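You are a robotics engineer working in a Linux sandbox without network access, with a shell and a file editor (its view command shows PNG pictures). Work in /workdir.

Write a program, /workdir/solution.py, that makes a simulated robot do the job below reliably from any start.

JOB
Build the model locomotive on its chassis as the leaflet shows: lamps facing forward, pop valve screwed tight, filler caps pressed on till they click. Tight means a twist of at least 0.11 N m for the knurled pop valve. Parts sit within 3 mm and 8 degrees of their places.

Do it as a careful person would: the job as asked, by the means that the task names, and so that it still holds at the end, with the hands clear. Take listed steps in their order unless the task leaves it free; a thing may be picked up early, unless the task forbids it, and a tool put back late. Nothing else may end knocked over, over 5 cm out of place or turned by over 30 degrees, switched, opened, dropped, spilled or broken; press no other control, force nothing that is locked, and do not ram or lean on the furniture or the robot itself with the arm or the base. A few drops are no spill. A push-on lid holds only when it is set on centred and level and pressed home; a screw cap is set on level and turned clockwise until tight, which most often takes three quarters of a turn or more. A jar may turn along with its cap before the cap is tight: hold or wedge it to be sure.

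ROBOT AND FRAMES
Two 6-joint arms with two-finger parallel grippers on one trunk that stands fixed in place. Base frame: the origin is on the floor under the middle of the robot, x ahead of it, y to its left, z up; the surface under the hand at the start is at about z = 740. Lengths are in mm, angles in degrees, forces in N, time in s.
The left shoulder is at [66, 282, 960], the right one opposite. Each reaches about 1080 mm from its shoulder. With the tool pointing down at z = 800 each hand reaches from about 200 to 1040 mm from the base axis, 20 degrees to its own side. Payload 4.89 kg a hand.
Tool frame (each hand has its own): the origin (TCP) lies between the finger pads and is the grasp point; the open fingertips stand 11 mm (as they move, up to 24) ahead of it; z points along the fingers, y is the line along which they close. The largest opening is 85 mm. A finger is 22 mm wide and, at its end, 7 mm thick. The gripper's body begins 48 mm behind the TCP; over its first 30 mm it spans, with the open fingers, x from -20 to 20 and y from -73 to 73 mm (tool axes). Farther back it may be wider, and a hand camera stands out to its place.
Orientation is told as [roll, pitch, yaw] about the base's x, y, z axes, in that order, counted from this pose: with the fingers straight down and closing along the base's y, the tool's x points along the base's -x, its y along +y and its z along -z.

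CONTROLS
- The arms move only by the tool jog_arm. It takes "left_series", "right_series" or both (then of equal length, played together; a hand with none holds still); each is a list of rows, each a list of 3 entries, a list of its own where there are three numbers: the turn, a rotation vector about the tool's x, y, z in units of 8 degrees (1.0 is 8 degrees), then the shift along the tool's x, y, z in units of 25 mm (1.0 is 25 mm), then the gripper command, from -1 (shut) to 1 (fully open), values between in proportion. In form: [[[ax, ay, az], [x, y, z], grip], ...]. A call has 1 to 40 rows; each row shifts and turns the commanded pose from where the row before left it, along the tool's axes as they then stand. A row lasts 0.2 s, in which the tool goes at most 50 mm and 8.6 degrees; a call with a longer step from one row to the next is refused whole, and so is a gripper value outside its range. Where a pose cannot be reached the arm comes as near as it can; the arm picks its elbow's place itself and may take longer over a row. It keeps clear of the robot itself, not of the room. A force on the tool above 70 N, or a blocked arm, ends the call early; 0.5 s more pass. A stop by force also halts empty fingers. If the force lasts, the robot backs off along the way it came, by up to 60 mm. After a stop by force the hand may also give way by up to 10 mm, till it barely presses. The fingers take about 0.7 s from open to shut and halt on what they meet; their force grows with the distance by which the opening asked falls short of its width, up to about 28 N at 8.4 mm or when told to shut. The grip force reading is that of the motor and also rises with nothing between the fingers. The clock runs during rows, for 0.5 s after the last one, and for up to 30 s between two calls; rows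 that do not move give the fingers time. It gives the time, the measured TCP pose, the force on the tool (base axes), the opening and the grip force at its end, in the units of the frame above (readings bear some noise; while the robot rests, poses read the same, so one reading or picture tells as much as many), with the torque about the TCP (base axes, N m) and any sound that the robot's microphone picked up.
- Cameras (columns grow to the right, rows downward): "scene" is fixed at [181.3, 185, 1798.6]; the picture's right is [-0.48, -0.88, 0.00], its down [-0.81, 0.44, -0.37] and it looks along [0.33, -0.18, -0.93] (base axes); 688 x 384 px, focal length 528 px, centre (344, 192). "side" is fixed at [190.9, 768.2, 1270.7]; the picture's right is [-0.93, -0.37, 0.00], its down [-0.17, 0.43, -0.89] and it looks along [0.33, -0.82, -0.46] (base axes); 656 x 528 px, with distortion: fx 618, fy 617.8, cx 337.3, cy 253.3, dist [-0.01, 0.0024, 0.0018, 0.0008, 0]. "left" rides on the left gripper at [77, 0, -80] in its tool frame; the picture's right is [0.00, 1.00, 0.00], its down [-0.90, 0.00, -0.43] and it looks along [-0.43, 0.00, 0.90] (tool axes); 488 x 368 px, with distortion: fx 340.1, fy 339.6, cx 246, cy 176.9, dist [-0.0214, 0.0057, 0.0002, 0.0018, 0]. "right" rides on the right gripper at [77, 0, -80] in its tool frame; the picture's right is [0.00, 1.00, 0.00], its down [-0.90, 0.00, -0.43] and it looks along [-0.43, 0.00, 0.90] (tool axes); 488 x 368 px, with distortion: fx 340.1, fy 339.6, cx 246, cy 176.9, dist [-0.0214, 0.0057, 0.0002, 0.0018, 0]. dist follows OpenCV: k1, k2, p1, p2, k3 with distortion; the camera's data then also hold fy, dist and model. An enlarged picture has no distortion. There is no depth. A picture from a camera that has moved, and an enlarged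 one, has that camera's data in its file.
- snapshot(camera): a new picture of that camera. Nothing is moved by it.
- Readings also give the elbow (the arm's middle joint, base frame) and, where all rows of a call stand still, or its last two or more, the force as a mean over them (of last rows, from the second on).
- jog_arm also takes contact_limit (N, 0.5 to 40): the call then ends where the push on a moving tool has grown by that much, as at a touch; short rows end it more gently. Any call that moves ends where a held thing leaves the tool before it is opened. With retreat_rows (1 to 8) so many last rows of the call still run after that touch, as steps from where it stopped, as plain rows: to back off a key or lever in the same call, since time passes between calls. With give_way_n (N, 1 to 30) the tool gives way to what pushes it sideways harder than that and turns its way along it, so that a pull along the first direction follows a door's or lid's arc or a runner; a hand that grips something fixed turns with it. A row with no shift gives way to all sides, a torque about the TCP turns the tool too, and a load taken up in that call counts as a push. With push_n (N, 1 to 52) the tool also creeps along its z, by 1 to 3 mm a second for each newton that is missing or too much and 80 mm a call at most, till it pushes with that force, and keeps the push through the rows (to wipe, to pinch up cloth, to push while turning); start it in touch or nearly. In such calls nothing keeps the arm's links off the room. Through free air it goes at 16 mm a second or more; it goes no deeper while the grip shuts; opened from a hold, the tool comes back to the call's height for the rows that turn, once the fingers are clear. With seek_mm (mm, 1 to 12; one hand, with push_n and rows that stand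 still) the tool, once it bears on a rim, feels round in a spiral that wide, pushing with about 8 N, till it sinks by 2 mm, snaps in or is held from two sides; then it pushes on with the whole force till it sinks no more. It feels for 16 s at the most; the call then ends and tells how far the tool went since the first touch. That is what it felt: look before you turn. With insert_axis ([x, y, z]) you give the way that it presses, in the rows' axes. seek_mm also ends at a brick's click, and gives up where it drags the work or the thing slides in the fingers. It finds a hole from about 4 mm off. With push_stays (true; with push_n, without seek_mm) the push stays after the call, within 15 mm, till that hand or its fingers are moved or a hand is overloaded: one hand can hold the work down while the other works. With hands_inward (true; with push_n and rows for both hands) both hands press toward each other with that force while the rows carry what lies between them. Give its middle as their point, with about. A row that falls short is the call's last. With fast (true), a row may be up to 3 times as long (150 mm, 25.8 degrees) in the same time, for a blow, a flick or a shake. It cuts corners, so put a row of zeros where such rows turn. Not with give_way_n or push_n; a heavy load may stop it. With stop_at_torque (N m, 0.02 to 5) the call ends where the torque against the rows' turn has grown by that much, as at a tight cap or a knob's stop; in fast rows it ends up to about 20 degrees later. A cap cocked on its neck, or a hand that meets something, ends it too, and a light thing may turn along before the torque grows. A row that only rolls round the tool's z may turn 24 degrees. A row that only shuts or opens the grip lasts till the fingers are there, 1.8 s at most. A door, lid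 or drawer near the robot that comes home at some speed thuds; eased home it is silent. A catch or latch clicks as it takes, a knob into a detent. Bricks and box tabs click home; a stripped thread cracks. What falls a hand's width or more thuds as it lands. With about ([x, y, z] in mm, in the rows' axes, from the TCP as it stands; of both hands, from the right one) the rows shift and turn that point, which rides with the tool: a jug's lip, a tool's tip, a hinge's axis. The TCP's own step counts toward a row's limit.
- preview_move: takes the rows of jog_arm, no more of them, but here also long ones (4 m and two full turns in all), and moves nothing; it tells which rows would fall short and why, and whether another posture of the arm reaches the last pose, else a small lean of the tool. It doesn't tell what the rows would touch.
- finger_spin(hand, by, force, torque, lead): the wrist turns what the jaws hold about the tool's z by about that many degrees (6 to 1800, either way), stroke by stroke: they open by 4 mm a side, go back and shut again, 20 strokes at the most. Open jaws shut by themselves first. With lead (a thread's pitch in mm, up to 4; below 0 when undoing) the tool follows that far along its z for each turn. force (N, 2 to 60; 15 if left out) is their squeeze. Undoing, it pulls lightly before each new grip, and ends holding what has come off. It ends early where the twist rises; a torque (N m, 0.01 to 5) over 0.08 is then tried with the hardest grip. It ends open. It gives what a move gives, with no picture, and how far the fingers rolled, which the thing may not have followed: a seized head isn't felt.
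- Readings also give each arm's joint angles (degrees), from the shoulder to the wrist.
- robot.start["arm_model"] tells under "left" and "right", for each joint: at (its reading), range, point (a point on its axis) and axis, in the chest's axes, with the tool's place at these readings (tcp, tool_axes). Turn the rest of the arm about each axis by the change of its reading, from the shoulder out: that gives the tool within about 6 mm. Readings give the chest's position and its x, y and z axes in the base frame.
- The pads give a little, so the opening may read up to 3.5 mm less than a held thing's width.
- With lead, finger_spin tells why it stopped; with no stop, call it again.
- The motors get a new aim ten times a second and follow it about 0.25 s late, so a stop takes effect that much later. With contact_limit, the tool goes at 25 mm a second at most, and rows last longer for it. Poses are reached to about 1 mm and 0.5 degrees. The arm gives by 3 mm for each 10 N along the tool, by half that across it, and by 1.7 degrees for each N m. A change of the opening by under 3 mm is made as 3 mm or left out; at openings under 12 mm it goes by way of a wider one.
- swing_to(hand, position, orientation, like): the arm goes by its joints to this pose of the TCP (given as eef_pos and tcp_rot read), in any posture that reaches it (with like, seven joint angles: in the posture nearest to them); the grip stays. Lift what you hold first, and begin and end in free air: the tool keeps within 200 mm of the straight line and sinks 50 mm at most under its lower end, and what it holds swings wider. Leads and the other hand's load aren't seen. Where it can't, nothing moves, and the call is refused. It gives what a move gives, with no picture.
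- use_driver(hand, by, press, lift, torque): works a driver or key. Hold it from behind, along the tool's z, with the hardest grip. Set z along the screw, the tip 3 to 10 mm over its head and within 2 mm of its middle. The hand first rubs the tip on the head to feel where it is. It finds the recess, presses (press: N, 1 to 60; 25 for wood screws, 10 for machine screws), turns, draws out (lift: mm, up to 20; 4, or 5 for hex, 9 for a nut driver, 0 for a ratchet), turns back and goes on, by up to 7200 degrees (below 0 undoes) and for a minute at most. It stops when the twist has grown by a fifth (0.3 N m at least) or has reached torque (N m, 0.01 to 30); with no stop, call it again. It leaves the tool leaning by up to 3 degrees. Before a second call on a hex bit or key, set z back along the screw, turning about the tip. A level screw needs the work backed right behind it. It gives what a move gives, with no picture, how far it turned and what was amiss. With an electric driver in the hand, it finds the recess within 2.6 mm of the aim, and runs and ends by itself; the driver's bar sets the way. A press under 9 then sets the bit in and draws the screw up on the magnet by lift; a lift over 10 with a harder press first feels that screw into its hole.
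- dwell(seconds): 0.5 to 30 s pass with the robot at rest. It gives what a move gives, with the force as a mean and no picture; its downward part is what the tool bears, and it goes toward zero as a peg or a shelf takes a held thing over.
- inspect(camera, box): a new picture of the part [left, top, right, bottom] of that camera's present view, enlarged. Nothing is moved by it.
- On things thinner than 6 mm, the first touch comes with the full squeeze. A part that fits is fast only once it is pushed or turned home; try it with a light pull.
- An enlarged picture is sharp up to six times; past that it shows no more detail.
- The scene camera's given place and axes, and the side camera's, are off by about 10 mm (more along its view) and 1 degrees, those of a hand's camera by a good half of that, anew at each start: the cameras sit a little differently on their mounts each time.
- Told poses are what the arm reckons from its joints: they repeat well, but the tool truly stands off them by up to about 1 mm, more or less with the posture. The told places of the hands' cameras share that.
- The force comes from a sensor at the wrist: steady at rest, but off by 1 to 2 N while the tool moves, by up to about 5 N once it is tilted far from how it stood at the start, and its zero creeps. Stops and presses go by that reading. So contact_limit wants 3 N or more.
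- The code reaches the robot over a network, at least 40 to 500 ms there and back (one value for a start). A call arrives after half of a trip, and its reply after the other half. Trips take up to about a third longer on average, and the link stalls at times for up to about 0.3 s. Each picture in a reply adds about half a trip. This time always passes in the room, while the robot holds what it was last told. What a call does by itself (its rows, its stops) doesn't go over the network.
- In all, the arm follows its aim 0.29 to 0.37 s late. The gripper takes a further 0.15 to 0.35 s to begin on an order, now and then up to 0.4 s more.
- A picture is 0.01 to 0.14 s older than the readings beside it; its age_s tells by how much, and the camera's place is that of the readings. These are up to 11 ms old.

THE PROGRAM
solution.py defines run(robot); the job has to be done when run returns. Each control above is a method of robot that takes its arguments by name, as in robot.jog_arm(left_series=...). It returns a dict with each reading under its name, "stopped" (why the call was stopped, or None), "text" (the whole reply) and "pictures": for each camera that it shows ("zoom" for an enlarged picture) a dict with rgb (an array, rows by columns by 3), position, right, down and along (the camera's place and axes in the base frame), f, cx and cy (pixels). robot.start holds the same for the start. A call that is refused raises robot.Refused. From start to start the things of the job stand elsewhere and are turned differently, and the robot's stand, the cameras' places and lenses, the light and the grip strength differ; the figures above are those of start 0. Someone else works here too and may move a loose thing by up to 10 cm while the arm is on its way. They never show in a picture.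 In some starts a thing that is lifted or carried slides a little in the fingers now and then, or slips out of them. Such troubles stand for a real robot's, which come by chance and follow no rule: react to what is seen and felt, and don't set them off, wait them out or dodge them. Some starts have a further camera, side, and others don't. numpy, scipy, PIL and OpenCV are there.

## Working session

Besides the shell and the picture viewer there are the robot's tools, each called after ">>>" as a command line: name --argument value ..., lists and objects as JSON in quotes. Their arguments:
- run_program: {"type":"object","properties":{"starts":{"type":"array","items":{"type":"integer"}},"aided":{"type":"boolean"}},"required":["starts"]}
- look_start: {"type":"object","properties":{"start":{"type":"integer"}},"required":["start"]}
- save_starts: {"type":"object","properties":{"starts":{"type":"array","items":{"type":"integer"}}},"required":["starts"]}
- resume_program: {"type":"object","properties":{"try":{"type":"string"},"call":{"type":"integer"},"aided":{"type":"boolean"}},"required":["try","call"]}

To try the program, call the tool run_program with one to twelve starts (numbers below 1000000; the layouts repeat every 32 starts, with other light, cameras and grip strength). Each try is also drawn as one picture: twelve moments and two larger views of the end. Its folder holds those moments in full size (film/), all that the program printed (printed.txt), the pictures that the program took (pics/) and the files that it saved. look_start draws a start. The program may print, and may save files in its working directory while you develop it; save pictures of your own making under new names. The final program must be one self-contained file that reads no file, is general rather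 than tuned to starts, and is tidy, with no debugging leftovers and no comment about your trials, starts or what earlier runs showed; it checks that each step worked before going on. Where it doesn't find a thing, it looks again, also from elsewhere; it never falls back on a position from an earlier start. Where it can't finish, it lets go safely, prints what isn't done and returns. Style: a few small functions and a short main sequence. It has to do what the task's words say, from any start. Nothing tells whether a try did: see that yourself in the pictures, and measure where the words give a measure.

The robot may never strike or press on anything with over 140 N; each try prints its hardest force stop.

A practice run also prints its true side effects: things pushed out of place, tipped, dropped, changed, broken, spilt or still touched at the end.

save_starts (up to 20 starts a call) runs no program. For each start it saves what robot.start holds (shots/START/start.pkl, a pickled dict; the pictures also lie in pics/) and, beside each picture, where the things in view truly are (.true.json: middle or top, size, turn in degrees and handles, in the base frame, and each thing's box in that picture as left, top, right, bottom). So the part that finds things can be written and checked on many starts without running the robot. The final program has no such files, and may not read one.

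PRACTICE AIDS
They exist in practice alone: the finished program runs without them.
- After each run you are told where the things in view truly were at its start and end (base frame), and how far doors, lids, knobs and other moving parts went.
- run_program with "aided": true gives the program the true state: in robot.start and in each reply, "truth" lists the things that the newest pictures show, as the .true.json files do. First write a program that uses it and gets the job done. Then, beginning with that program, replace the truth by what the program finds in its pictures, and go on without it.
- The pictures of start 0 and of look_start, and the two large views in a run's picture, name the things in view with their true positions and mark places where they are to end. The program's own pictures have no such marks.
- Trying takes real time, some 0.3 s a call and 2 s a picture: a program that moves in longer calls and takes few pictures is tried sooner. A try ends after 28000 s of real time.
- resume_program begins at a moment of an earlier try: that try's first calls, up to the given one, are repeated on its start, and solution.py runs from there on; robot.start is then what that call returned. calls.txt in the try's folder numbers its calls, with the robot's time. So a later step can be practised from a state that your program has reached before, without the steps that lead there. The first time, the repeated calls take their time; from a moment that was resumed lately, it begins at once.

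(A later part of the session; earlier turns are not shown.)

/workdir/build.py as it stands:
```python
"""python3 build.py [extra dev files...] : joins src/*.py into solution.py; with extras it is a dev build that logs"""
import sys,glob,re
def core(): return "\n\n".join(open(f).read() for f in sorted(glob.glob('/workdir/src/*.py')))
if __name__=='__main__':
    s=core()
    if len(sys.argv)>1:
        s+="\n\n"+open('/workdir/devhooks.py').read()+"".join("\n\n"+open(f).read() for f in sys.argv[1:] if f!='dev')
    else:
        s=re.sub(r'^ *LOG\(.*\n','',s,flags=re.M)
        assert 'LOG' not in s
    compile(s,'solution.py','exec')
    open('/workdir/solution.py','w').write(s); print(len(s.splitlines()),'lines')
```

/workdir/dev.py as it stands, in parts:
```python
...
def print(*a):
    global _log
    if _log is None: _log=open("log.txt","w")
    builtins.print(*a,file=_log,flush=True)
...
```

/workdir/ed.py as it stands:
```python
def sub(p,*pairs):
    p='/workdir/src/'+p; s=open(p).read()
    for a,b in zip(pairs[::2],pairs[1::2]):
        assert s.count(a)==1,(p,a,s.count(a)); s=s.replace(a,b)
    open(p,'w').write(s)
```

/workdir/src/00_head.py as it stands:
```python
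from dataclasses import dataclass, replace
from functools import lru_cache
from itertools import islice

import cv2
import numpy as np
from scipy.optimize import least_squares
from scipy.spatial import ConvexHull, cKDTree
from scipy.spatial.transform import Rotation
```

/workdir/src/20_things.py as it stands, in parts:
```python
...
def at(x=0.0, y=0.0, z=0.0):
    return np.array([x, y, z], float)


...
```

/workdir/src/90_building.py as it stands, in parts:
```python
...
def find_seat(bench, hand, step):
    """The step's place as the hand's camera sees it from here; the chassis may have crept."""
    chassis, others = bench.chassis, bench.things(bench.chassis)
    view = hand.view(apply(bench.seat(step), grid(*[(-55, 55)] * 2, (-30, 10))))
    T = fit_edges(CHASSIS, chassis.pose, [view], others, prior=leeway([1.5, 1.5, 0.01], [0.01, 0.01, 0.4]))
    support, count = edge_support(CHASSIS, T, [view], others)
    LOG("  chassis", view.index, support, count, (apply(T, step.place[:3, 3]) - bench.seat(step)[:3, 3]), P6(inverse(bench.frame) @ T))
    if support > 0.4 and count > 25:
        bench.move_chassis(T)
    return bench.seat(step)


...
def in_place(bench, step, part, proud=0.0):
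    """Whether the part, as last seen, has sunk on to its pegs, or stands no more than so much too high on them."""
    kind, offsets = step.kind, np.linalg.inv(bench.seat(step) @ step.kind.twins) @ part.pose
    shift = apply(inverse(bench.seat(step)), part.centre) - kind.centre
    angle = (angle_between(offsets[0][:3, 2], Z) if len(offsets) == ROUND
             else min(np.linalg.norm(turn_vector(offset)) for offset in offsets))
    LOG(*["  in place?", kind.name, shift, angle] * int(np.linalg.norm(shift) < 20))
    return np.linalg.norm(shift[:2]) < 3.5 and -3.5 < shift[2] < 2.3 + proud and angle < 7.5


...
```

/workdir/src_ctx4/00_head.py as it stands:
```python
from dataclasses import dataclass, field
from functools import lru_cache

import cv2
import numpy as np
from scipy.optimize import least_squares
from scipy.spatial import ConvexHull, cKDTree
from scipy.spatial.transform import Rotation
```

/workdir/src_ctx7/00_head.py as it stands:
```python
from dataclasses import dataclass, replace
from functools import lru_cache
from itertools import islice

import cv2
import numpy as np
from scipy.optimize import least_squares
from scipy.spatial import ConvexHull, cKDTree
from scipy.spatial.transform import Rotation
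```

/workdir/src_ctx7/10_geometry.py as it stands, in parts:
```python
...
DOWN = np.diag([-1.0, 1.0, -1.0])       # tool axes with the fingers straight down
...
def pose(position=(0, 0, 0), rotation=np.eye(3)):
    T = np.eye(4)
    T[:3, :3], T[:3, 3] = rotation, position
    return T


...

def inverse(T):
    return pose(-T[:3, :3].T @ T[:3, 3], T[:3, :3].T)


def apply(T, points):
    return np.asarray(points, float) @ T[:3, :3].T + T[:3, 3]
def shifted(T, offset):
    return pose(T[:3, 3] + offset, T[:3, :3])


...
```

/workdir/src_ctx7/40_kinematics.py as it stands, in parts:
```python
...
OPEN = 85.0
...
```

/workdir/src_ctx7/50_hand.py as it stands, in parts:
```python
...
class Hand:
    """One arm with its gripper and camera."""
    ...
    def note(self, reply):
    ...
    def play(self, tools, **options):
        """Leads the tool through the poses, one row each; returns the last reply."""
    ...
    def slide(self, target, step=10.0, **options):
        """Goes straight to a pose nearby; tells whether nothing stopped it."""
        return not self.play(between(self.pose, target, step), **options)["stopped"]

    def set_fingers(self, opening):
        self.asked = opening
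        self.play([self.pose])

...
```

```bash
cd /workdir && W=175 ./L 019_start6 | awk '/===== lamp/{c++} c>=1' | grep -v " weight \|last look" | head -150
```

```text
1777#1038 ===== lamp
1784#1044 examined lamp left 282 0.62 0.71 1.0 [0.9 -0.4 1.1 -2.6 -0.6 -2.3]
1786#1044 plan right cost 1.49 w 17.9 grip [1.05 8.35 30.24] leans [(16.0), (15.0)]
1795#1054 gripped lamp opening 17.9 of 17.9 miss [-0.56 -0.72 -0.16 0.06 -0.47 0.1 ] F [0.2 0.2 1. ]
1801#1060 in hand 284 0.4 [0.31 0.03 0.22] [0.02 0.11 0.04]
1802#1060 slid? 0.63 [-0.65 0.07 3.19] [0.12 -1.57 0.11]
1803#1061 chassis 285 0.86 122 [0.62 -0.43 -0. ] [0.29 1.12 -0. -0. 0. 0.41]
1806#1063 touch [0.09 -0.01 -1.19 0.13 0.21 0.19] F [-0.5 0.5 1.3] op 17.9
1808#1065 ===== lamp
1815#1072 examined lamp right 287 0.74 0.49 1.0 [-1.2 0.1 -0.3 -0.3 1.3 -1.4]
1815#1072 in place? lamp [-0.88 0.11 -0.41] 1.92
1815#1072 in place? lamp [-0.88 0.11 -0.41] 1.92
1815#1072 ===== lamp
1820#1078 examined lamp right 289 0.65 0.3 1.0 [-1.4 -0. 0.3 0.7 4.8 -1. ]
1821#1078 plan right cost 1.56 w 17.9 grip [1.05 -3.21 29.19] leans [(10.0), (10.0)]
1826#1086 gripped lamp opening 17.9 of 17.9 miss [-0.67 0.27 0.07 -0.02 0.25 0.26] F [0. 0.8 0.7]
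1832#1092 in hand 291 0.53 [-0.1 -0.02 -0.02] [-0.05 -0.06 0.02]
1833#1092 slid? 0.68 [0.09 -0. 1.12] [-0.07 -10.04 0.02]
1833#1093 chassis 292 0.84 237 [0.03 0.28 0. ] [0.09 1.39 -0. -0. 0. 0.29]
1833#1093 SETBACK the lamp has slid too far in the fingers 
1840#1098 in hand 293 0.63 [-0.05 0.06 0.01] [0.1 -0.09 0.07]
1843#1102 ===== lamp
1847#1109 chassis anew 294 [0.82 0.82 0.81] [-0.54 -1.63 0. -0. -0. 0.02] [-0.43 -0.25 -0. -0. 0. 0.31]
1856#1115 examined lamp right 297 0.32 -0.87 0.0 [2.1 -3.2 -0.9 -20.1 -11.2 178.2]
1860#1118 examined lamp right 298 0.27 -0.94 0.0 [0.2 -3.5 -1.8 -9.7 8. 176.2]
1868#1126 examined lamp left 300 0.66 0.43 1.0 [0.9 -0.6 -0.2 0. 0.8 0.2]
1881#1126 as it lies 0.92
1881#1126 plan left cost 0.92 w 15.8 grip [-0. 0. 30.18] leans [(1.0), (1.0)]
1889#1134 gripped lamp opening 16.1 of 15.8 miss [0.3 -0.48 0.11 -0. 0.05 -0.13] F [0.3 0.8 -0.8]
1894#1140 in hand 302 0.5 [-0.22 0.04 -0.17] [0.12 -0.03 0.02]
1894#1140 slid? 0.56 [0.03 0.02 -1.28] [0.03 -0. 0.05]
1897#1144 ===== lamp
1905#1151 examined lamp left 304 0.28 -0.98 1.0 [-3.3 -4.1 -2.9 11. 8.1 178.7]
1909#1154 examined lamp left 305 0.25 -0.97 0.0 [1.3 -4.7 1.1 0.1 10.7 93.8]
1916#1160 examined lamp left 307 0.69 0.51 1.0 [0.1 1.1 -0.6 1.2 -0.9 -0.5]
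1927#1160 plan left cost 3.86 w 7.6 grip [0. -0. 45.36] leans [(1.0), (0.0)]
1936#1169 < jog_arm {} {'stopped': 'stopped in row 1 (left hand): the held thing left the tool; the commanded pose is now the measured one', 'stopped in row 1 (left hand)': 't
1936#1169 gripped lamp opening 0.0 of 7.6 miss [-0.68 0.16 -1.7 0.14 0.12 0.13] F [0. 0.4 0. ]
1936#1169 SETBACK the fingers did not close on the lamp 
1939#1171 ===== lamp
1944#1178 chassis anew 309 [0.76 0.76 0.76] [-1.91 -0.46 0. -0. -0. 0.14] [-2.3 -0.72 -0. -0. 0. 0.45]
1951#1184 examined lamp left 312 0.26 -0.98 0.0 [-2. 6.4 1.1 9.7 -1. 86.6]
1956#1187 examined lamp left 313 0.22 -0.98 0.0 [-1.3 4.5 1.7 0.5 -2. 88.8]
1963#1193 examined lamp left 315 0.72 0.52 1.0 [-0.7 -0.5 -0.3 -0.5 1.1 3.3]
1969#1193 plan left cost 2.41 w 15.8 grip [11.69 0. 29.62] leans [(11.0), (11.0)]
1978#1201 gripped lamp opening 16.1 of 15.8 miss [-0.14 -0.67 -0.69 0.14 0.04 -0.38] F [0.1 0.8 -0.1]
1985#1207 in hand 317 0.51 [0.01 0.06 0.03] [0.12 -0.61 0.1 ]
1986#1207 slid? 0.6 [-0.16 0.08 0.5 ] [0.11 -2.52 0.13]
1986#1208 chassis 318 0.34 174 [-1.1 -1.16 0. ] [-1.09 -1.68 -0. -0. 0. 0.39]
1989#1210 touch [3.07 0.01 7.71 -0.37 -0.17 0.03] F [0.3 0.2 -0.5] op 16.1
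1992#1211 push [3.13 0.28 7.45 -0.17 -0.07 -0.01] F [-0.8 -0.5 8.5]
2003#1212 < jog_arm {'push_n': 12, 'insert_axis': [-0.21, 0.00, 0.94], 'seek_mm': 4} {'stopped': 'stopped in row 5 (left hand): it sank and bears again, or is held from two si
2003#1212 seek [9.65 -0.68 -0.6 0.32 -0.97 0.08] F [0.6 -0.1 0.3]
2006#1214 ===== lamp
2010#1221 chassis anew 319 [0.67 0.67 0.66] [-3.97 -1.75 0.01 -0. 0. 0.21] [-6.03 -2.59 -0. -0. 0. 0.66]
2019#1228 examined lamp left 322 0.41 -0.99 0.0 [3.2 3.3 6.8 -3.6 5.2 -90.2]
2023#1231 examined lamp left 323 0.4 -0.99 0.0 [-4. 3.8 -0.5 -8. -2.2 178. ]
2028#1237 examined lamp left 325 0.52 0.03 0.0 [11.9 20.5 55.6 -155.2 28.8 -82.5]
2031#1240 examined lamp left 326 0.28 -0.92 0.0 [-2.3 -4.9 4.7 14.6 22.6 89.4]
2040#1252 survey 0.66 lamp 0.76 0.74 [116. -100. -62. 26. 85. -25.]
2044#1258 examined lamp left 336 0.57 0.49 0.0 [-0.7 -0. -0.2 -0.9 0.7 -0.6]
2046#1258 setting down lamp 2.46 [0. 0. 1. 0.] 2.96
2046#1258 plan right cost 2.96 w 15.8 grip [-20.58 0. 27.36] leans [(29.0), (60.0)]
2053#1268 gripped lamp opening 16.1 of 15.8 miss [-0.58 -0.18 0.33 -0.38 0.23 0.04] F [-1. -0.9 0.5]
2059#1274 in hand 338 0.56 [0.14 0.03 0.09] [0.08 -0.32 0.01]
2062#1278 ===== lamp
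2068#1285 examined lamp right 340 0.28 -0.99 0.31 [-0.6 -0.1 -0.4 -3.7 -4.1 2.2]
2071#1288 examined lamp right 341 0.22 -0.97 0.72 [0.9 0.7 1. -2.1 -3. 0.3]
2077#1294 examined lamp right 343 0.76 0.52 1.0 [-0.9 -0.5 0.1 -0.1 3.1 -1.3]
2082#1294 plan right cost 2.35 w 15.8 grip [17.62 0. 31.25] leans [(33.0), (37.0)]
2089#1302 gripped lamp opening 16.1 of 15.8 miss [0.17 0.4 -0.89 0.05 -0.28 -0.21] F [-0.6 -0.5 0.6]
2095#1308 in hand 345 0.62 [0.07 0.01 0.03] [0.02 -0.71 0.04]
2095#1309 chassis 346 0.17 273 [0.42 -0.23 0. ] [-5.83 -2.31 -0. -0. 0. 0.72]
2097#1311 touch [21.77 0.19 -4.02 0.1 0.16 -0.2 ] F [-1.1 0.4 1.3] op 16.1
2099#1313 ===== lamp
2108#1321 examined lamp right 348 0.28 -0.9 0.0 [-9.7 -4.1 4.1 -14.2 -4.3 87.2]
2112#1324 examined lamp right 349 0.26 -0.97 0.0 [-2.2 1.6 -3. -7.2 0.8 -172.3]
2119#1330 examined lamp right 351 0.34 -0.98 0.0 [-7.6 0.1 -3.8 1.1 4.8 91.6]
2123#1333 examined lamp right 352 0.23 -0.98 0.0 [4.2 1.3 -1.8 8.4 1.5 -84.6]
2134#1345 survey 0.66 lamp 0.67 0.55 [192. -85. -61. 36. -88. -64.]
2141#1351 examined lamp right 362 0.58 0.49 0.0 [1. 1.4 0.4 5.7 1.6 -177.5]
2150#1354 examined lamp right 363 0.49 0.5 0.0 [1.2 0.2 -0.1 -0.1 -2. 0.9]
2152#1354 setting down lamp 5.94 [-1. 0. 0. 10.1] 7.33
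2152#1354 plan right cost 7.33 w 24.0 grip [-12.53 -21.7 12. ] leans [(1.0), (60.0)]
2158#1361 SETBACK the fingers met something on their way to the lamp 
2159#1363 ===== lamp
2163#1370 chassis anew 365 [0.22 0.21 0.19] [-3.19 -1.17 0.03 -0. 0. 1.59] [-8.66 -3.97 -0. -0. 0. 2.34]
2171#1376 examined lamp right 368 0.45 -0.92 0.0 [-16.8 -6. 2.7 1. 11.8 87.6]
2175#1379 examined lamp right 369 0.3 -0.97 0.0 [6.7 -4.5 -2.3 7.5 -6.4 -91.5]
2182#1385 examined lamp right 371 0.7 0.69 0.0 [-0.5 1.2 0.2 2.2 -0.8 -3.4]
2188#1388 examined lamp right 372 0.59 0.67 0.73 [0.2 0.9 19.6 178. 1.2 -1.5]
2189#1388 setting down lamp 5.27 [0. 0.34 0.94 2.7 ] None
2190#1388 setting down lamp 6.07 [-1. 0. 0. 10.1] None
2191#1388 setting down lamp 6.32 [0. 0. 1. 3.] None
2192#1388 setting down lamp 6.35 [0. 1. 0. 7.9] 2.64
2192#1388 plan right cost 2.64 w 24.0 grip [-6.37 21.79 12. ] leans [(3.0), (30.0)]
2196#1395 SETBACK the fingers met something on their way to the lamp 
2198#1397 ===== lamp
2230#1448 leaflet [0. 121. -79. -32.6 0. -0. ]
2231#1448 survey 0.66 lamp 0.57 0.54 [-115. -60. 99. -75. -72. 53.]
2233#1448 survey 0.55 lamp 0.55 0.41 [192. -88. -63. -72. -58. 59.]
2238#1454 chassis anew 406 [0.28 0.21 0.18] [5.81 -4.21 -0.01 0. -0. -0.24] [-1.14 -7.38 -0. -0. 0. 0.41]
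2248#1461 examined lamp left 409 0.38 -0.89 0.0 [3.5 6.1 1.3 14.5 18. 84.3]
2252#1464 examined lamp left 410 0.25 -0.98 0.0 [5.4 -7.1 -5.1 -14.3 -7. 95.8]
2265#1473 examined lamp right 412 0.57 0.38 0.79 [-0.3 1. -1.1 -1.5 1.8 0.5]
2266#1473 setting down lamp 3.35 [0. -0.34 0.94 2.7 ] None
2267#1473 setting down lamp 3.6 [0. 0. 1. 0.] None
2267#1473 setting down lamp 3.71 [0. 0. 1. 3.] None
2268#1473 setting down lamp 4.28 [0. 0. 1. 6.] None
2269#1473 setting down lamp 7.99 [0.94 -0.34 0. 10.13] 4.8
2269#1473 plan right cost 4.8 w 24.0 grip [4.87 -21.05 12. ] leans [(1.0), (70.0)]
2279#1482 gripped lamp opening 23.9 of 24.0 miss [-0.51 2.88 -0.41 -0.32 0.11 -0.16] F [-1.8 -8.6 1.7]
2288#1488 in hand 414 0.42 [0.49 0.01 0.41] [0.02 -0.54 0. ]
2288#1488 slid? 0.56 [1.91 0.01 0.84] [0.03 9.86 0.01]
2292#1492 ===== lamp
2298#1499 examined lamp right 416 0.4 -1.0 1.0 [1.5 4.2 3.7 0.6 2.4 2.3]
2301#1502 examined lamp right 417 0.36 -0.99 0.0 [5. 3.9 -1.8 8.8 -2.3 -85.1]
2304#1508 examined lamp right 419 0.69 0.55 1.0 [-4.4 -3.1 -0.3 -1.1 1.3 -21.1]
2305#1508 plan right cost 3.18 w 15.8 grip [17.62 0. 31.25] leans [(59.0), (37.0)]
2310#1516 gripped lamp opening 16.1 of 15.8 miss [-1. 0.62 -0.44 -0.14 -0.06 0.04] F [-1.3 -1.1 1.7]
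2328#1523 in hand 421 0.69 [0.22 0.02 0.2 ] [-0.02 -0.23 0.1 ]
2328#1524 chassis 422 0.22 155 [-0.3 0.52 0. ] [-6.52 -2.79 -0. -0. 0. 0.62]
2328#1524 SETBACK the lamp has slid too far in the fingers 
2332#1529 in hand 423 0.62 [0.33 0.01 0.27] [0.01 -0.41 0.08]
2335#1533 ===== lamp
2339#1540 chassis anew 424 [0.47 0.38 0.25] [5.15 -4.26 -0. 0. -0. -0.36] [-1.69 -7.44 -0. -0. 0. 0.28]
2344#1546 examined lamp right 427 0.18 -0.97 0.0 [3.1 2.2 0. -3.7 -9.6 87.7]
2348#1552 examined lamp right 429 0.75 0.4 1.0 [-0.4 0.4 -1.3 0.1 1.4 0.8]
2349#1552 plan right cost 1.25 w 15.8 grip [7.7 0. 30.33] leans [(12.0), (21.0)]
2355#1560 gripped lamp opening 16.1 of 15.8 miss [0.13 0.3 -0.34 0.02 -0.32 -0.14] F [-0.8 -0.7 1. ]
2360#1566 in hand 431 0.59 [0.1 0.02 0.14] [0.07 -0.38 0.09]
2360#1567 chassis 432 0.01 275 [0.08 -0. 0. ] [-1.69 -7.4 -0. -0. 0. 0.29]
2363#1569 touch [150.03 -0.04 -12.06 -0.13 0.16 0.11] F [-0.6 -0.3 0.1] op 16.1
2364#1571 ===== lamp
2370#1578 examined lamp right 434 0.3 -0.99 1.0 [-15.9 0.1 -0.4 0.3 0.8 -0.2]
2373#1581 examined lamp right 435 0.26 -0.98 0.51 [-11.1 0.2 -0.4 -0.4 0.5 0.1]
2378#1587 examined lamp right 437 0.67 0.35 1.0 [157.7 0.1 -14.5 1.1 1. -1.9]
2381#1590 examined lamp right 438 0.65 0.26 1.0 [0.2 -0.1 -0.3 -0.2 -0.8 0.4]
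2387#1590 plan right cost 3.91 w 15.8 grip [24.59 0. 24.91] leans [(30.0), (53.0)]
2395#1599 gripped lamp opening 16.1 of 15.8 miss [-0.24 -0.01 -0.33 0.21 0.29 0.04] F [-1.3 -0.5 -0.1]
2409#1601 SETBACK no free way for the hand 
2417#1606 in hand 440 0.78 [0.18 0.06 0.16] [0.16 -0.19 0.02]
2420#1610 ===== lamp
2426#1617 chassis anew 441 [0.31 0.31 0.32] [0.6 -0.09 -0.01 -0. 0. 0.19] [-1.34 -7.58 -0. -0. 0. 0.56]
2430#1623 examined lamp right 444 0.15 -0.97 0.0 [-1.6 -1.3 3.9 12.6 1.6 179.2]
2435#1629 examined lamp right 446 0.71 0.3 1.0 [-0. 0.6 -1.1 1.4 -0.6 -0.3]
2435#1629 plan right cost 1.27 w 15.8 grip [7.7 0. 30.33] leans [(10.0), (21.0)]
2441#1637 gripped lamp opening 16.1 of 15.8 miss [-0.4 0.9 -0.18 0.2 0.28 -0.17] F [-0.2 -0.1 0. ]
2448#1643 in hand 448 0.6 [0.12 0.08 0.09] [0.09 -0.67 0.17]
2448#1644 chassis 449 0.01 274 [0.06 0.02 -0. ] [-1.71 -7.41 -0. -0. 0. 0.29]
```

```bash
cd /workdir && cat > e1.py <<'E'
from ed import sub
sub('10_geometry.py', '''def inverse(T):
    return pose(-T[:3, :3].T @ T[:3, 3], T[:3, :3].T)


''', '')
sub('00_head.py', '''import numpy as np
''', '''import numpy as np
from numpy.linalg import inv as inverse
''')
sub('90_building.py', 'np.linalg.inv(', 'inverse(')
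E
python3 e1.py; grep -n "linalg.inv" src/*; W=175 ./L 019_start6 | awk '/===== filler/{c++} /===== boiler/{exit} c>=1' | grep -v " weight \|last look\|survey" | head -70; W=175 ./L 018_start4 | awk '/===== filler/{c++} /===== boiler/{exit} c>=1' | grep  "touch\|push\|heard\|pressed\|in place"
```

```text
745#206 ===== filler cap
753#212 examined filler cap left 91 0.77 0.95 0.0 [-0.2 0.4 -0. -0.4 0.4 -1.9]
767#212 plan left cost 2.42 w 16.0 grip [-2.06 0. 28.74] leans [(5.0), (5.0)]
777#220 gripped filler cap opening 16.1 of 16.0 miss [0.12 -0.35 0.76 0.22 0.17 0.16] F [0. -0.3 0. ]
795#226 in hand 93 0.68 [0.21 0. 0.19] [0.01 -0.21 -0. ]
796#227 chassis 94 0.81 135 [0.08 1.19 0. ] [-0.07 -0.04 0. -0. 0. 0.4 ]
799#229 touch [-0.43 0.23 1.92 -0.22 0.1 0.05] F [-0.3 0.2 1.3] op 16.1
800#230 < jog_arm {} {'heard': 'snap'} | heard: snap
801#231 ===== filler cap
808#238 examined filler cap left 96 0.92 0.47 0.0 [-0.6 0.1 -0. -0. -0.2 -1. ]
808#238 in place? filler cap [0.25 -0.58 1.95] 0.16
808#238 in place? filler cap [0.25 -0.58 1.95] 0.16
811#243 touched 31.53 [0. -0.3 0.8]
814#244 pressed True 31.33 [-6.4 4.3 33.6]
822#252 examined filler cap left 98 0.86 0.45 0.0 [-0.1 -0.5 2.5 0.4 0.5 -1.3]
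822#252 in place? filler cap [0.78 -0.36 2.54] 0.48
822#252 ===== filler cap
828#258 examined filler cap left 100 0.93 0.46 0.0 [0.4 0.2 -0.6 -0.3 -0.5 -1.4]
828#258 in place? filler cap [0.45 -0.13 1.97] 0.11
828#258 in place? filler cap [0.45 -0.13 1.97] 0.11
832#263 touched 31.73 [0.1 -0.5 0.6]
836#264 pressed True 31.43 [-7.1 4.7 33.5]
844#272 examined filler cap left 102 0.86 0.31 0.0 [-0.3 0.2 1.8 0. -0.1 0.5]
844#272 in place? filler cap [0.47 -0.51 1.82] 0.22
844#272 ===== filler cap
850#278 examined filler cap left 104 0.83 0.95 0.0 [0.6 -0.6 -0.2 -1.4 -1.6 -2.9]
860#278 plan left cost 2.44 w 16.0 grip [-0. 0. 27.35] leans [(1.0), (0.0)]
871#286 gripped filler cap opening 16.1 of 16.0 miss [-0.01 -0.6 0.3 -0.01 0.02 0.05] F [0.1 -1. 0.3]
874#290 < jog_arm {} {'stopped': 'stopped in row 4 (left hand): the held thing left the tool; the commanded pose is now the measured one', 'stopped in row 4 (left hand)': 'the
874#290 SETBACK the filler cap has left the fingers 
876#292 ===== filler cap
881#299 chassis anew 106 [0.85 0.86 0.86] [0.2 0.5 0. 0. 0. -0.05] [0.12 0.46 0. -0. 0. 0.35]
901#317 examined filler cap left 117 0.78 0.97 0.0 [0.2 0.2 0.2 -0.5 1. -103.6]
907#317 plan left cost 2.38 w 16.0 grip [-0. 0. 27.35] leans [(0.0), (0.0)]
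917#326 gripped filler cap opening 16.1 of 16.0 miss [0.11 -0.24 0.3 -0.04 0.05 0.05] F [0. -0.7 0. ]
925#332 in hand 119 0.71 [-0.08 0.06 -0.05] [0.06 -0.06 0. ]
925#333 chassis 120 0.85 156 [-0.19 0.18 0. ] [-0.04 0.27 0. -0. 0. 0.32]
928#335 touch [0.11 0.19 1.44 -0.04 0.05 0.08] F [-0.2 -0.8 0.9] op 16.1
930#337 ===== filler cap
936#344 examined filler cap left 122 0.8 0.44 0.0 [-0.8 0.4 -0. 0.3 1. 2.6]
936#344 in place? filler cap [0.36 -0.65 1.99] 1.02
936#344 in place? filler cap [0.36 -0.65 1.99] 1.02
940#349 touched 31.54 [-0.6 -0.5 0.8]
943#350 < jog_arm {'push_n': 34, 'insert_axis': [0.00, -0.00, 0.99]} {'heard': 'snap'} | heard: snap
943#350 pressed True 30.34 [-6.5 5.6 33. ]
953#358 examined filler cap left 124 0.87 0.41 0.0 [0.5 -0.5 1. -0.3 -0.9 2. ]
953#358 in place? filler cap [0.19 -0.03 1.03] 0.06
525#182 touch [-0.53 0.15 1.33 -0.07 0.06 -0.16] F [1.1 -0.4 1.3] op 16.0
537#191 in place? filler cap [0.6 -0.11 0.97] 1.41
541#196 touched 31.36 [1. 0.4 2. ]
544#197 pressed True 31.16 [-4. -4.5 34.2]
555#205 in place? filler cap [0.24 0.49 1.23] 0.32
609#230 touch [0.56 -0.11 1.81 0.31 -0.29 0.36] F [-0.5 0.2 0.5] op 16.0
609#231 < jog_arm {} {'heard': 'snap'} | heard: snap
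621#239 in place? filler cap [0.19 -0.02 1.99] 0.21
626#244 touched 31.36 [-0.2 0. 0.7]
629#245 pressed True 31.16 [-7.2 2.8 35. ]
641#253 in place? filler cap [0.11 0.19 1.22] 0.23
```

```bash
cd /workdir && cat > x_pull.py <<'E'
def _run(robot):
    hand = Hand.__new__(Hand); hand.robot=robot; hand.side='left'; hand.bias=O; hand.skews=[]; hand.load=None; hand.clicked=False
    hand.note(robot.start); hand.asked=OPEN
    tool = pose(at(619.5,-80.3,821+30.6+27.5), hand.pose[:3,:3]*0+DOWN)
    hand.slide(shifted(hand.pose,60*Z),20.); hand.slide(shifted(tool,120*Z),20.); hand.set_fingers(24); hand.slide(shifted(tool,20*Z),15.); hand.slide(tool,4.,contact_limit=5)
    hand.set_fingers(0); print('grip',hand.opening,hand.force,hand.pose[:3,3])
    for k in range(5):
        r=hand.play([shifted(hand.pose,1.0*Z)]+[shifted(hand.pose,1.0*Z)]*2); print(hand.opening,hand.force,hand.pose[:3,3],r.get('heard'),r['stopped'])
    hand.set_fingers(24); hand.slide(shifted(hand.pose,60*Z),10.)
E
python3 build.py dev x_pull.py
```

```text
2222 lines
```

>>> resume_program --try "019_start6" --call 252

```text
start 6: the program ran to its end; ended at 446 s after 13 calls; force stops 0; side effects: none; picture: runs/020_start6/film.png
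truly, at the start (base frame, mm): side tank middle [424.0, 300.0, 764.0], turned -112.0 degrees; side tank middle [426.0, 13.0, 767.0], turned -91.0 degrees; green boiler middle [661.0, 234.0, 785.0], turned 52.0 degrees; black smokebox middle [603.0, -296.0, 786.0], turned -40.0 degrees; smokebox door middle [530.0, -308.0, 777.0], turned -90.0 degrees; copper capped chimney middle [371.0, -393.0, 763.0], turned -72.0 degrees; brass dome middle [420.0, -440.0, 764.0], turned 75.0 degrees; red gas tank middle [401.0, -81.0, 771.0], turned -37.0 degrees; cab front middle [533.0, 142.0, 797.0], turned -90.0 degrees; coal bunker middle [533.0, 227.0, 797.0], turned -90.0 degrees; cab roof middle [634.0, -481.0, 748.0], turned 91.0 degrees; front buffer middle [423.0, -239.0, 757.0], turned 8.0 degrees; white head lamp middle [400.0, -191.0, 761.0], turned 84.0 degrees; front buffer middle [475.0, -48.0, 756.0], turned -87.0 degrees; white head lamp middle [457.0, -165.0, 761.0], turned 10.0 degrees; tank filler cap middle [588.0, 109.0, 755.0], turned 17.0 degrees
truly, at the end (base frame, mm): side tank middle [541.0, -80.0, 839.0], turned -90.0 degrees; side tank middle [619.0, -80.0, 839.0], turned 90.0 degrees; green boiler middle [661.0, 234.0, 785.0], turned 52.0 degrees; black smokebox middle [603.0, -296.0, 786.0], turned -40.0 degrees; smokebox door middle [530.0, -308.0, 777.0], turned -90.0 degrees; copper capped chimney middle [371.0, -393.0, 763.0], turned -72.0 degrees; brass dome middle [420.0, -440.0, 764.0], turned 75.0 degrees; red gas tank middle [401.0, -81.0, 771.0], turned -37.0 degrees; cab front middle [533.0, 142.0, 797.0], turned -90.0 degrees; coal bunker middle [533.0, 227.0, 797.0], turned -90.0 degrees; cab roof middle [634.0, -481.0,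 748.0], turned 91.0 degrees; front buffer middle [423.0, -239.0, 757.0], turned 8.0 degrees; white head lamp middle [400.0, -191.0, 761.0], turned 84.0 degrees; front buffer middle [475.0, -48.0, 756.0], turned -87.0 degrees; white head lamp middle [457.0, -165.0, 761.0], turned 10.0 degrees; tank filler cap middle [619.0, -81.0, 859.0], turned -41.0 degrees
grip 16.1 [-0.4  1.1  0.2] [619.2 -80.5 878.7]
16.1 [-0.3 -0.3 -0.2] [618.9 -80.6 879.6] None None
16.1 [ 0.1 -0.4 -0.2] [619.  -80.5 880.9] None None
16.1 [-0.1 -0.5 -1.2] [619.  -80.5 881.8] None None
16.1 [-0.4 -0.4 -1.8] [619.  -80.5 882.7] None None
16.1 [-0.2 -0.5 -1.1] [619.2 -80.5 883.6] None None
```

```bash
cd /workdir && sed -i 's/^    hand.set_fingers(24); hand.slide(shifted(hand.pose,60\*Z),10.)/    hand.slide(shifted(hand.pose,40*Z),5.); print(robot.dwell(seconds=1)["left_contact_force"])/' x_pull.py && python3 build.py dev x_pull.py
```

```text
2222 lines
```

>>> resume_program --try "019_start6" --call 252

```text
start 6: the program ran to its end; ended at 447 s after 13 calls; force stops 0; side effects: loco filler0 is still touched; picture: runs/021_start6/film.png
truly, at the start (base frame, mm): side tank middle [424.0, 300.0, 764.0], turned -112.0 degrees; side tank middle [426.0, 13.0, 767.0], turned -91.0 degrees; green boiler middle [661.0, 234.0, 785.0], turned 52.0 degrees; black smokebox middle [603.0, -296.0, 786.0], turned -40.0 degrees; smokebox door middle [530.0, -308.0, 777.0], turned -90.0 degrees; copper capped chimney middle [371.0, -393.0, 763.0], turned -72.0 degrees; brass dome middle [420.0, -440.0, 764.0], turned 75.0 degrees; red gas tank middle [401.0, -81.0, 771.0], turned -37.0 degrees; cab front middle [533.0, 142.0, 797.0], turned -90.0 degrees; coal bunker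 middle [533.0, 227.0, 797.0], turned -90.0 degrees; cab roof middle [634.0, -481.0, 748.0], turned 91.0 degrees; front buffer middle [423.0, -239.0, 757.0], turned 8.0 degrees; white head lamp middle [400.0, -191.0, 761.0], turned 84.0 degrees; front buffer middle [475.0, -48.0, 756.0], turned -87.0 degrees; white head lamp middle [457.0, -165.0, 761.0], turned 10.0 degrees; tank filler cap middle [588.0, 109.0, 755.0], turned 17.0 degrees
truly, at the end (base frame, mm): side tank middle [541.0, -80.0, 839.0], turned -90.0 degrees; side tank middle [619.0, -80.0, 883.0], turned 90.0 degrees; green boiler middle [661.0, 234.0, 785.0], turned 52.0 degrees; black smokebox middle [603.0, -296.0, 786.0], turned -40.0 degrees; smokebox door middle [530.0, -308.0, 777.0], turned -90.0 degrees; copper capped chimney middle [371.0, -393.0, 763.0], turned -72.0 degrees; brass dome middle [420.0, -440.0, 764.0], turned 75.0 degrees; red gas tank middle [401.0, -81.0, 771.0], turned -37.0 degrees; cab front middle [533.0, 142.0, 797.0], turned -90.0 degrees; coal bunker middle [533.0, 227.0, 797.0], turned -90.0 degrees; cab roof middle [634.0, -481.0, 748.0], turned 91.0 degrees; front buffer middle [423.0, -239.0, 757.0], turned 8.0 degrees; white head lamp middle [400.0, -191.0, 761.0], turned 84.0 degrees; front buffer middle [475.0, -48.0, 756.0], turned -87.0 degrees; white head lamp middle [457.0, -165.0, 761.0], turned 10.0 degrees; tank filler cap middle [619.0, -81.0, 903.0], turned -41.0 degrees
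grip 16.1 [0.4 0.7 0. ] [619.4 -80.6 878.9]
16.1 [ 0.5 -0.3 -0.2] [619.4 -80.6 879.6] None None
16.1 [ 0.1 -0.4 -0.2] [619.4 -80.4 880.3] None None
16.1 [ 0.  -0.6 -1.9] [619.5 -80.4 881.4] None None
16.1 [-0.1 -0.5 -2. ] [619.3 -80.4 882.1] None None
16.1 [ 0.  -0.6 -2.1] [619.5 -80.7 883.1] None None
[-0.2, -0.8, -1.5]
```

```bash
cd /workdir && for r in 018_start1 018_start3 018_start4 018_start13 019_start2 019_start5 019_start6 019_start7 019_start8 019_start9; do echo -n "$r: "; W=400 ./L $r | grep "in place? pop\|finger_spin" | sed 's/.*in place? pop valve \[\(.*\)\].*/z(\1)/; s/.*fingers rolled: \([0-9.]*\).*/\1/' | uniq | tr '\n' ' '; echo; done; W=175 ./L 019_start5 | grep -v " weight \| survey " | grep -B12 -A6 "SETBACK the coal\|SETBACK the cab"
```

```text
018_start1: z(-0.49 0.31 4.05) 720.0 356.0 0.0 z(-0.52 0.49 -0.29) 
018_start3: z(-0.26 0.06 3.38) 720.0 342.0 1.0 z(-0.75 -0.59 -0.4 ) 
018_start4: z(-0.18 0.25 3.55) 720.0 336.0 1.0 z(0.33 -0.09 -0.03) 
018_start13: z(-0.41 0.35 3.8 ) 720.0 324.0 1.0 z(-0.13 0.4 0.38) 
019_start2: z(0.22 -0.31 3.57) 720.0 359.0 1.0 z(0.79 -0.01 -0.3 ) 
019_start5: z(-0.62 0.09 3.97) 720.0 351.0 1.0 z(-0.57 0.8 0.39) 
019_start6: z(-0.43 -1.1 4.18) 720.0 352.0 1.0 z(-0.99 -0. -0.04) 
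019_start7: z(-0.67 0.16 3.84) 720.0 367.0 1.0 z(-0.09 0.31 -0.07) 
019_start8: z(0.31 0.47 2.79) 720.0 347.0 5.0 z(-0.69 0.25 -0.62) 
019_start9: z(0.16 0.7 3.44) 720.0 356.0 222.0 z(0.34 -0.37 -0.21) 
1361#720 chassis 180 0.66 91 [-0.29 0.16 0. ] [0.2 0.25 -0. -0. 0. -0.01]
1365#722 touch [0.2 0.75 11.63 0.36 0.17 0.05] F [2.2 -0.5 1. ] op 7.8
1367#723 push [0.29 0.89 11.62 0.46 0.17 0.05] F [1.6 -0.3 5.9]
1387#724 < jog_arm {'push_n': 12, 'insert_axis': [-0.55, -0.01, 0.83], 'seek_mm': 4} {'the left tool went since the first touch': [1.0, -3.2, -2.6]} | the left tool went since
1387#724 seek [3.52 1.84 8.82 0.37 0.09 0.01] F [1.6 0.4 7.6]
1390#729 in hand 181 0.45 [-0.02 0.01 -0.03] [0.25 0.28 0.01]
1391#729 slid? 0.51 [2.19 0.01 1.9 ] [0.27 6.11 -0.04]
1392#730 chassis 182 0.88 45 [0.81 -0.11 -0. ] [0.31 0.96 -0. -0. 0. -0.06]
1395#732 touch [0.85 1.11 12.95 0.17 -0.52 -0.2 ] F [3.2 -0.3 1.5] op 7.8
1397#733 push [0.92 1.21 12.86 0.16 -0.43 -0.15] F [2. 0. 5.5]
1417#734 < jog_arm {'push_n': 12, 'insert_axis': [-0.46, -0.01, 0.88], 'seek_mm': 4} {'the left tool went since the first touch': [-1.6, -1.2, -6.8]} | the left tool went sinc
1417#734 seek [1.82 -0.34 6.48 0.16 -0.25 -0.64] F [5.1 -1.1 6.1]
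1419#735 SETBACK the coal bunker would not go on 
1430#741 in hand 183 0.53 [-0. 0. 0.] [0.1 0.02 -0.08]
1431#741 slid? 0.71 [-4.81 -0.01 2.93] [-0. -10.51 -0.2 ]
1435#743 < jog_arm {'contact_limit': 3} {'hardest press of base, trunk or arm so far': '64 N'} | the left forearm leant on something, up to 64 N / hardest press of base, trunk
1437#744 < jog_arm {} {'hardest press of base, trunk or arm so far': '64 N'} | the left forearm leant on something, up to 64 N / hardest press of base, trunk or arm so far: 64
1439#745 < jog_arm {} {'hardest press of base, trunk or arm so far': '64 N'} | the left forearm leant on something, up to 56 N / hardest press of base, trunk or arm so far: 64
1439#746 < jog_arm {} {'hardest press of base, trunk or arm so far': '64 N'} | hardest press of base, trunk or arm so far: 64 N
--
1511#803 in place? coal bunker [-0.2 -0.25 -0.32] 0.44
1511#803 in place? coal bunker [-0.2 -0.25 -0.32] 0.44
1511#803 ===== cab front
1514#805 < jog_arm {} {'hardest press of base, trunk or arm so far': '64 N'} | hardest press of base, trunk or arm so far: 64 N
1516#807 < jog_arm {} {'hardest press of base, trunk or arm so far': '64 N'} | hardest press of base, trunk or arm so far: 64 N
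1519#810 < jog_arm {} {'hardest press of base, trunk or arm so far': '64 N'} | hardest press of base, trunk or arm so far: 64 N
1524#811 examined cab front left 198 0.71 0.8 0.0 [-1. -0.8 -1.2 0.3 0.2 0. ]
1524#811 plan left cost 1.12 w 7.6 grip [0. -0.05 87.16] leans [(10.0), (10.0)]
1526#812 < jog_arm {} {'stopped': 'stopped in row 1 (left hand): the held thing left the tool; the commanded pose is now the measured one', 'hardest press of base, trunk or ar
1532#814 < jog_arm {} {'hardest press of base, trunk or arm so far': '64 N'} | hardest press of base, trunk or arm so far: 64 N
1533#815 < jog_arm {} {'hardest press of base, trunk or arm so far': '64 N'} | hardest press of base, trunk or arm so far: 64 N
1533#816 last look 199 0.04 120 [0.01 -0. -0.02] [-0. -0.04 -0. ]
1533#816 SETBACK the cab front is no longer where it was 
1533#816 ===== cab front
1534#817 < jog_arm {} {'hardest press of base, trunk or arm so far': '64 N'} | hardest press of base, trunk or arm so far: 64 N
1535#819 < jog_arm {} {'hardest press of base, trunk or arm so far': '64 N'} | hardest press of base, trunk or arm so far: 64 N
1537#822 < jog_arm {} {'hardest press of base, trunk or arm so far': '64 N'} | hardest press of base, trunk or arm so far: 64 N
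1538#823 chassis anew 200 [0.85 0.85 0.85] [0.79 -0.72 -0. 0. 0. 0.08] [0.86 0.72 -0. -0. 0. -0.01]
1539#825 < jog_arm {} {'hardest press of base, trunk or arm so far': '64 N'} | hardest press of base, trunk or arm so far: 64 N
```

```bash
cd /workdir && grep -l "leant on" runs/01[6-9]*/log.txt; cat src/40_kinematics.py; W=230 ./L 019_start5 | awk '/===== coal/{c++} /===== cab front/{exit} c>=1' | grep -v "hardest press of base, trunk or arm so far': '64 N'} | hardest" | head -50; ls runs/019_start5/film; sed -n 738,746p runs/019_start5/calls.txt | cut -c1-200
```

```text
runs/019_start5/log.txt
# ---------------------------------------------------------------- the robot's body
# The left arm is the mirror image of the right one.

SHOULDER = at(60, -420, 960)
UPPER_ARM, FOREARM, SIDESTEP, WRIST, HAND = 425.0, 392.0, 134.0, 100.0, 242.0
JOINT_RANGE = np.array([[-120, 120], [-45, 108], [14, 156], [-40, 250], [22, 158], [-168, 168]])
MIRROR = {"right": np.ones(3), "left": np.array([1.0, -1.0, 1.0])}
CAMERA_MOUNT = pose(at(76.87, 0, -80.07), turn(Y, -25.455) @ turn(Z, 90))
OPEN = 85.0
EXTRA_ROOM = np.array([0, 0, 1, 1] * 2 + [1.2, 1.2] + [3] * 4)       # wanted round each of the hand's boxes


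def joints_for(side, tools):
    """Joint angles for a stack of tool poses, and by how many degrees they keep within their ranges."""
    x, z, position = (tools[..., :3, k] * MIRROR[side] for k in (0, 2, 3))
    wrist = position - HAND * z - SHOULDER
    span = np.maximum(np.hypot(wrist[..., 0], wrist[..., 1]), SIDESTEP)
    swing = np.arctan2(wrist[..., 1], wrist[..., 0]) - np.arcsin(SIDESTEP / span)
    ahead = np.stack([np.cos(swing), np.sin(swing), 0 * swing], -1)
    across = np.cross(Z, ahead)
    link = unit(np.cross(z, across))
    out, up = np.sum((wrist - WRIST * link) * ahead, -1), (wrist - WRIST * link)[..., 2]
    elbow = np.arccos(np.clip((out ** 2 + up ** 2 - UPPER_ARM ** 2 - FOREARM ** 2) / (2 * UPPER_ARM * FOREARM), -1, 1))
    lift = np.arctan2(out, up) - np.arctan2(FOREARM * np.sin(elbow), UPPER_ARM + FOREARM * np.cos(elbow))
    pitch = np.arctan2(link[..., 2], np.sum(link * ahead, -1))
    bend = np.arccos(np.clip(np.sum(z * across, -1), -1, 1))
    roll = np.arctan2(-np.sum(x * np.cross(z, link), -1), -np.sum(x * link, -1))
    joints = np.degrees(np.stack([swing, lift, elbow, lift + elbow + pitch, bend, roll], -1))
    return joints, np.minimum(joints - JOINT_RANGE[:, 0], JOINT_RANGE[:, 1] - joints).min(-1)


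def arm_at(side, joints):
    """The tool's pose at these joint angles, and balls (centre, radius) that fill the arm from its foot on."""
    swing, lift, elbow, wrist, bend, roll = np.radians(joints)
    ahead = at(np.cos(swing), np.sin(swing))
    across = np.cross(Z, ahead)
    upper, fore, link = (np.sin(a) * ahead + np.cos(a) * Z
                         for a in (lift, lift + elbow, lift + elbow - wrist + np.pi / 2))
    z = np.sin(bend) * np.cross(across, link) + np.cos(bend) * across
    x = -np.cos(roll) * link - np.sin(roll) * np.cross(z, link)
    end = SHOULDER + UPPER_ARM * upper + FOREARM * fore
    cuff = end + SIDESTEP * across + WRIST * link
    balls = [(SHOULDER + way * Z, 65) for way in (-120, -60, 0, 30)]
    balls += [(SHOULDER + 138 * across + way * upper, 62) for way in np.linspace(0, UPPER_ARM, 8)]
    balls += [(end + 7 * across - way * fore, 50) for way in np.linspace(FOREARM, 0, 9)]
    balls += [(end - 15 * across, 48), (end + 70 * across, 45), (cuff - (WRIST + 15) * link, 48), (cuff - 55 * link, 45)]
    balls += [(cuff + way * z, 45) for way in (-20, 20, 60, 100)]
    x, z, position = (v * MIRROR[side] for v in (x, z, cuff + HAND * z))
    return (pose(position, np.c_[x, np.cross(z, x), z]),
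            np.array([np.r_[centre * MIRROR[side], radius] for centre, radius in balls]))


def tip_reach(opening):
    """How far the fingertips stand ahead of the tool's origin."""
    return np.sqrt(57.15 ** 2 - (opening / 2 - 5.7) ** 2) - 33.0


def finger_boxes(opening):
    """Pads, their backs and the knuckles as spans along the tool's axes."""
    inner, tip = opening / 2, tip_reach(opening)
    one = [((-11, 11), (inner, inner + 7.5), (tip - 37.5, tip)),
           ((-8, 8), (inner + 7.5, inner + 14.5), (tip - 37.5, tip - 6.5)),
           ((-15, 15), (inner + 2, inner + 20), (tip - 43, tip - 37.5)),
           ((-19.5, 19.5), (inner, inner + 36), (tip - 60, tip - 43))]
    return one + [(x, (-y[1], -y[0]), z) for x, y, z in one]


def hand_boxes(opening):
    elbows = max(69, opening / 2 + 36)
    return finger_boxes(opening) + [
        ((-19.5, 19.5), (-opening / 2 - 48, opening / 2 + 48) if opening < 42 else (-elbows, elbows), (-56, -50)),
        ((-20, 20), (-elbows, elbows), (-98, -56)), ((-38, 38), (-38, 38), (-160, -98)),
        ((-54, -29), (-19, 19), (-122, -84)), ((64, 90), (-16, 16), (-117, -84)), ((38, 100), (-16, 16), (-125, -100))]


@lru_cache(maxsize=None)
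def finger_shape(opening):
    return Shape([piece for spans in finger_boxes(opening) for piece in box(MOTLEY, *spans)])


@lru_cache(maxsize=None)
def hand_balls(opening):
    """Points on the hand's surface, each with the extra room that it wants round it."""
    found = []
    for spans, extra in zip(hand_boxes(opening), EXTRA_ROOM):
        points = grid(*[np.linspace(a, b, int((b - a) / (8 if extra else 3)) + 2) for a, b in spans])
        outer = np.any(np.isclose(points[:, :, None], np.array(spans)), axis=(1, 2))
        found.append(np.c_[points[outer], np.full(outer.sum(), extra)])
    return np.vstack(found)
1297#687 ===== coal bunker
1309#695 examined coal bunker left 175 0.68 0.72 0.0 [1.4 1.3 -1. 0.3 -0.5 -0. ]
1309#695 plan left cost 1.31 w 7.6 grip [7.2 0.05 87.16] leans [(10.0), (10.0)]
1318#700 last look 176 0.61 92 [-0.11 -0.02 0.23] [-0.17 1.72 0. ]
1320#703 gripped coal bunker opening 7.8 of 7.6 miss [-0.72 -0.4 -0.72 -0.25 -0.32 -0.11] F [1.8 -0.4 0.2]
1322#705 weight coal bunker 2.34 [2. -0.9 -2.3]
1326#709 in hand 177 0.31 [0.01 0.03 -0.01] [0.26 0.13 0.24]
1327#709 slid? 0.53 [-2.58 0.05 -2.54] [0.41 -5.38 0.28]
1329#710 chassis 178 0.69 149 [-0.18 0.01 0. ] [0.36 0.48 -0. -0. 0. -0.04]
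1331#712 touch [0.05 1.51 11.99 0.34 0.25 -0.21] F [1.7 -0.5 0.2] op 7.8
1334#713 push [0.14 1.85 11.87 0.44 0.05 -0.16] F [0.2 -1.2 6.7]
1354#714 < jog_arm {'push_n': 12, 'insert_axis': [-0.25, -0.01, 0.96], 'seek_mm': 4} {'the left tool went since the first touch': [-2.6, -2.4, -4.4]} | the left tool went since the first touch: [-2.6, -2.4, -4.4]
1354#714 seek [2.63 -0.83 7.54 0.24 -0.14 1.3 ] F [4.6 -1.2 5.7]
1358#719 in hand 179 0.54 [-0. 0.02 0.01] [0.37 -0.02 0.09]
1360#719 slid? 0.6 [-5.07 0.02 -4.63] [0.28 -18.68 -0.01]
1361#720 chassis 180 0.66 91 [-0.29 0.16 0. ] [0.2 0.25 -0. -0. 0. -0.01]
1365#722 touch [0.2 0.75 11.63 0.36 0.17 0.05] F [2.2 -0.5 1. ] op 7.8
1367#723 push [0.29 0.89 11.62 0.46 0.17 0.05] F [1.6 -0.3 5.9]
1387#724 < jog_arm {'push_n': 12, 'insert_axis': [-0.55, -0.01, 0.83], 'seek_mm': 4} {'the left tool went since the first touch': [1.0, -3.2, -2.6]} | the left tool went since the first touch: [1.0, -3.2, -2.6]
1387#724 seek [3.52 1.84 8.82 0.37 0.09 0.01] F [1.6 0.4 7.6]
1390#729 in hand 181 0.45 [-0.02 0.01 -0.03] [0.25 0.28 0.01]
1391#729 slid? 0.51 [2.19 0.01 1.9 ] [0.27 6.11 -0.04]
1392#730 chassis 182 0.88 45 [0.81 -0.11 -0. ] [0.31 0.96 -0. -0. 0. -0.06]
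1395#732 touch [0.85 1.11 12.95 0.17 -0.52 -0.2 ] F [3.2 -0.3 1.5] op 7.8
1397#733 push [0.92 1.21 12.86 0.16 -0.43 -0.15] F [2. 0. 5.5]
1417#734 < jog_arm {'push_n': 12, 'insert_axis': [-0.46, -0.01, 0.88], 'seek_mm': 4} {'the left tool went since the first touch': [-1.6, -1.2, -6.8]} | the left tool went since the first touch: [-1.6, -1.2, -6.8]
1417#734 seek [1.82 -0.34 6.48 0.16 -0.25 -0.64] F [5.1 -1.1 6.1]
1419#735 SETBACK the coal bunker would not go on 
1430#741 in hand 183 0.53 [-0. 0. 0.] [0.1 0.02 -0.08]
1431#741 slid? 0.71 [-4.81 -0.01 2.93] [-0. -10.51 -0.2 ]
1435#743 < jog_arm {'contact_limit': 3} {'hardest press of base, trunk or arm so far': '64 N'} | the left forearm leant on something, up to 64 N / hardest press of base, trunk or arm so far: 64 N
1437#744 < jog_arm {} {'hardest press of base, trunk or arm so far': '64 N'} | the left forearm leant on something, up to 64 N / hardest press of base, trunk or arm so far: 64 N
1439#745 < jog_arm {} {'hardest press of base, trunk or arm so far': '64 N'} | the left forearm leant on something, up to 56 N / hardest press of base, trunk or arm so far: 64 N
1440#747 ===== coal bunker
1445#754 chassis anew 184 [0.86 0.86 0.86] [0.15 -0.41 -0. -0. 0. 0.02] [0.46 0.54 -0. -0. 0. -0.04]
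1455#760 examined coal bunker left 187 0.1 -0.91 0.0 [0.4 2. -0.3 0.7 -0.4 -0.3]
1466#768 examined coal bunker right 189 0.78 0.76 0.0 [-0.8 -16.3 -12. 1. -0.4 -0.7]
1473#771 examined coal bunker right 190 0.73 0.78 0.0 [-0.5 -0.1 0. 0. 0.3 0.2]
1483#774 examined coal bunker right 191 0.68 0.78 0.0 [-0.1 0.1 -0. 0.1 0.1 0.1]
1483#774 plan right cost 1.4 w 7.6 grip [7.2 0.05 87.16] leans [(10.0), (10.0)]
1490#780 last look 192 0.72 152 [0.04 -0.02 -0.36] [-0.09 0.32 -0. ]
1492#783 gripped coal bunker opening 7.8 of 7.6 miss [0.03 0.65 0.71 -0.14 0.46 0.04] F [0.1 0.7 -0.2]
1493#785 weight coal bunker 2.34 [0.1 0.7 -2.7]
1500#790 in hand 193 0.68 [0.1 0.02 0.02] [0.07 0.2 0.12]
1500#791 chassis 194 0.88 152 [1. 0.39 0. ] [0.07 1.44 -0. -0. 0. -0.09]
1502#793 touch [-0.2 0.45 6.67 0.29 0.26 -0.15] F [0. 0.5 -2.7] op 7.8
1504#794 push [-0.3 0.55 -0.33 0.09 0.26 -0.15] F [-1.2 0. 5.1]
1506#796 ===== coal bunker
1511#803 examined coal bunker right 196 0.71 0.59 0.0 [0.1 -0.4 -0.3 -0.2 -0.4 0. ]
1511#803 in place? coal bunker [-0.2 -0.25 -0.32] 0.44
00_0s.png
01_55s.png
02_104s.png
03_198s.png
04_329s.png
05_511s.png
06_785s.png
07_972s.png
08_1225s.png
09_1523s.png
10_1894s.png
11_2316s.png
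738 1520.2 s jog_arm
739 1522.8 s jog_arm
740 1524.2 s jog_arm
741 1524.4 s inspect
742 1526.3 s jog_arm
743 1528.8 s jog_arm
744 1530.7 s jog_arm
745 1533.5 s jog_arm
746 1534.9 s jog_arm
```

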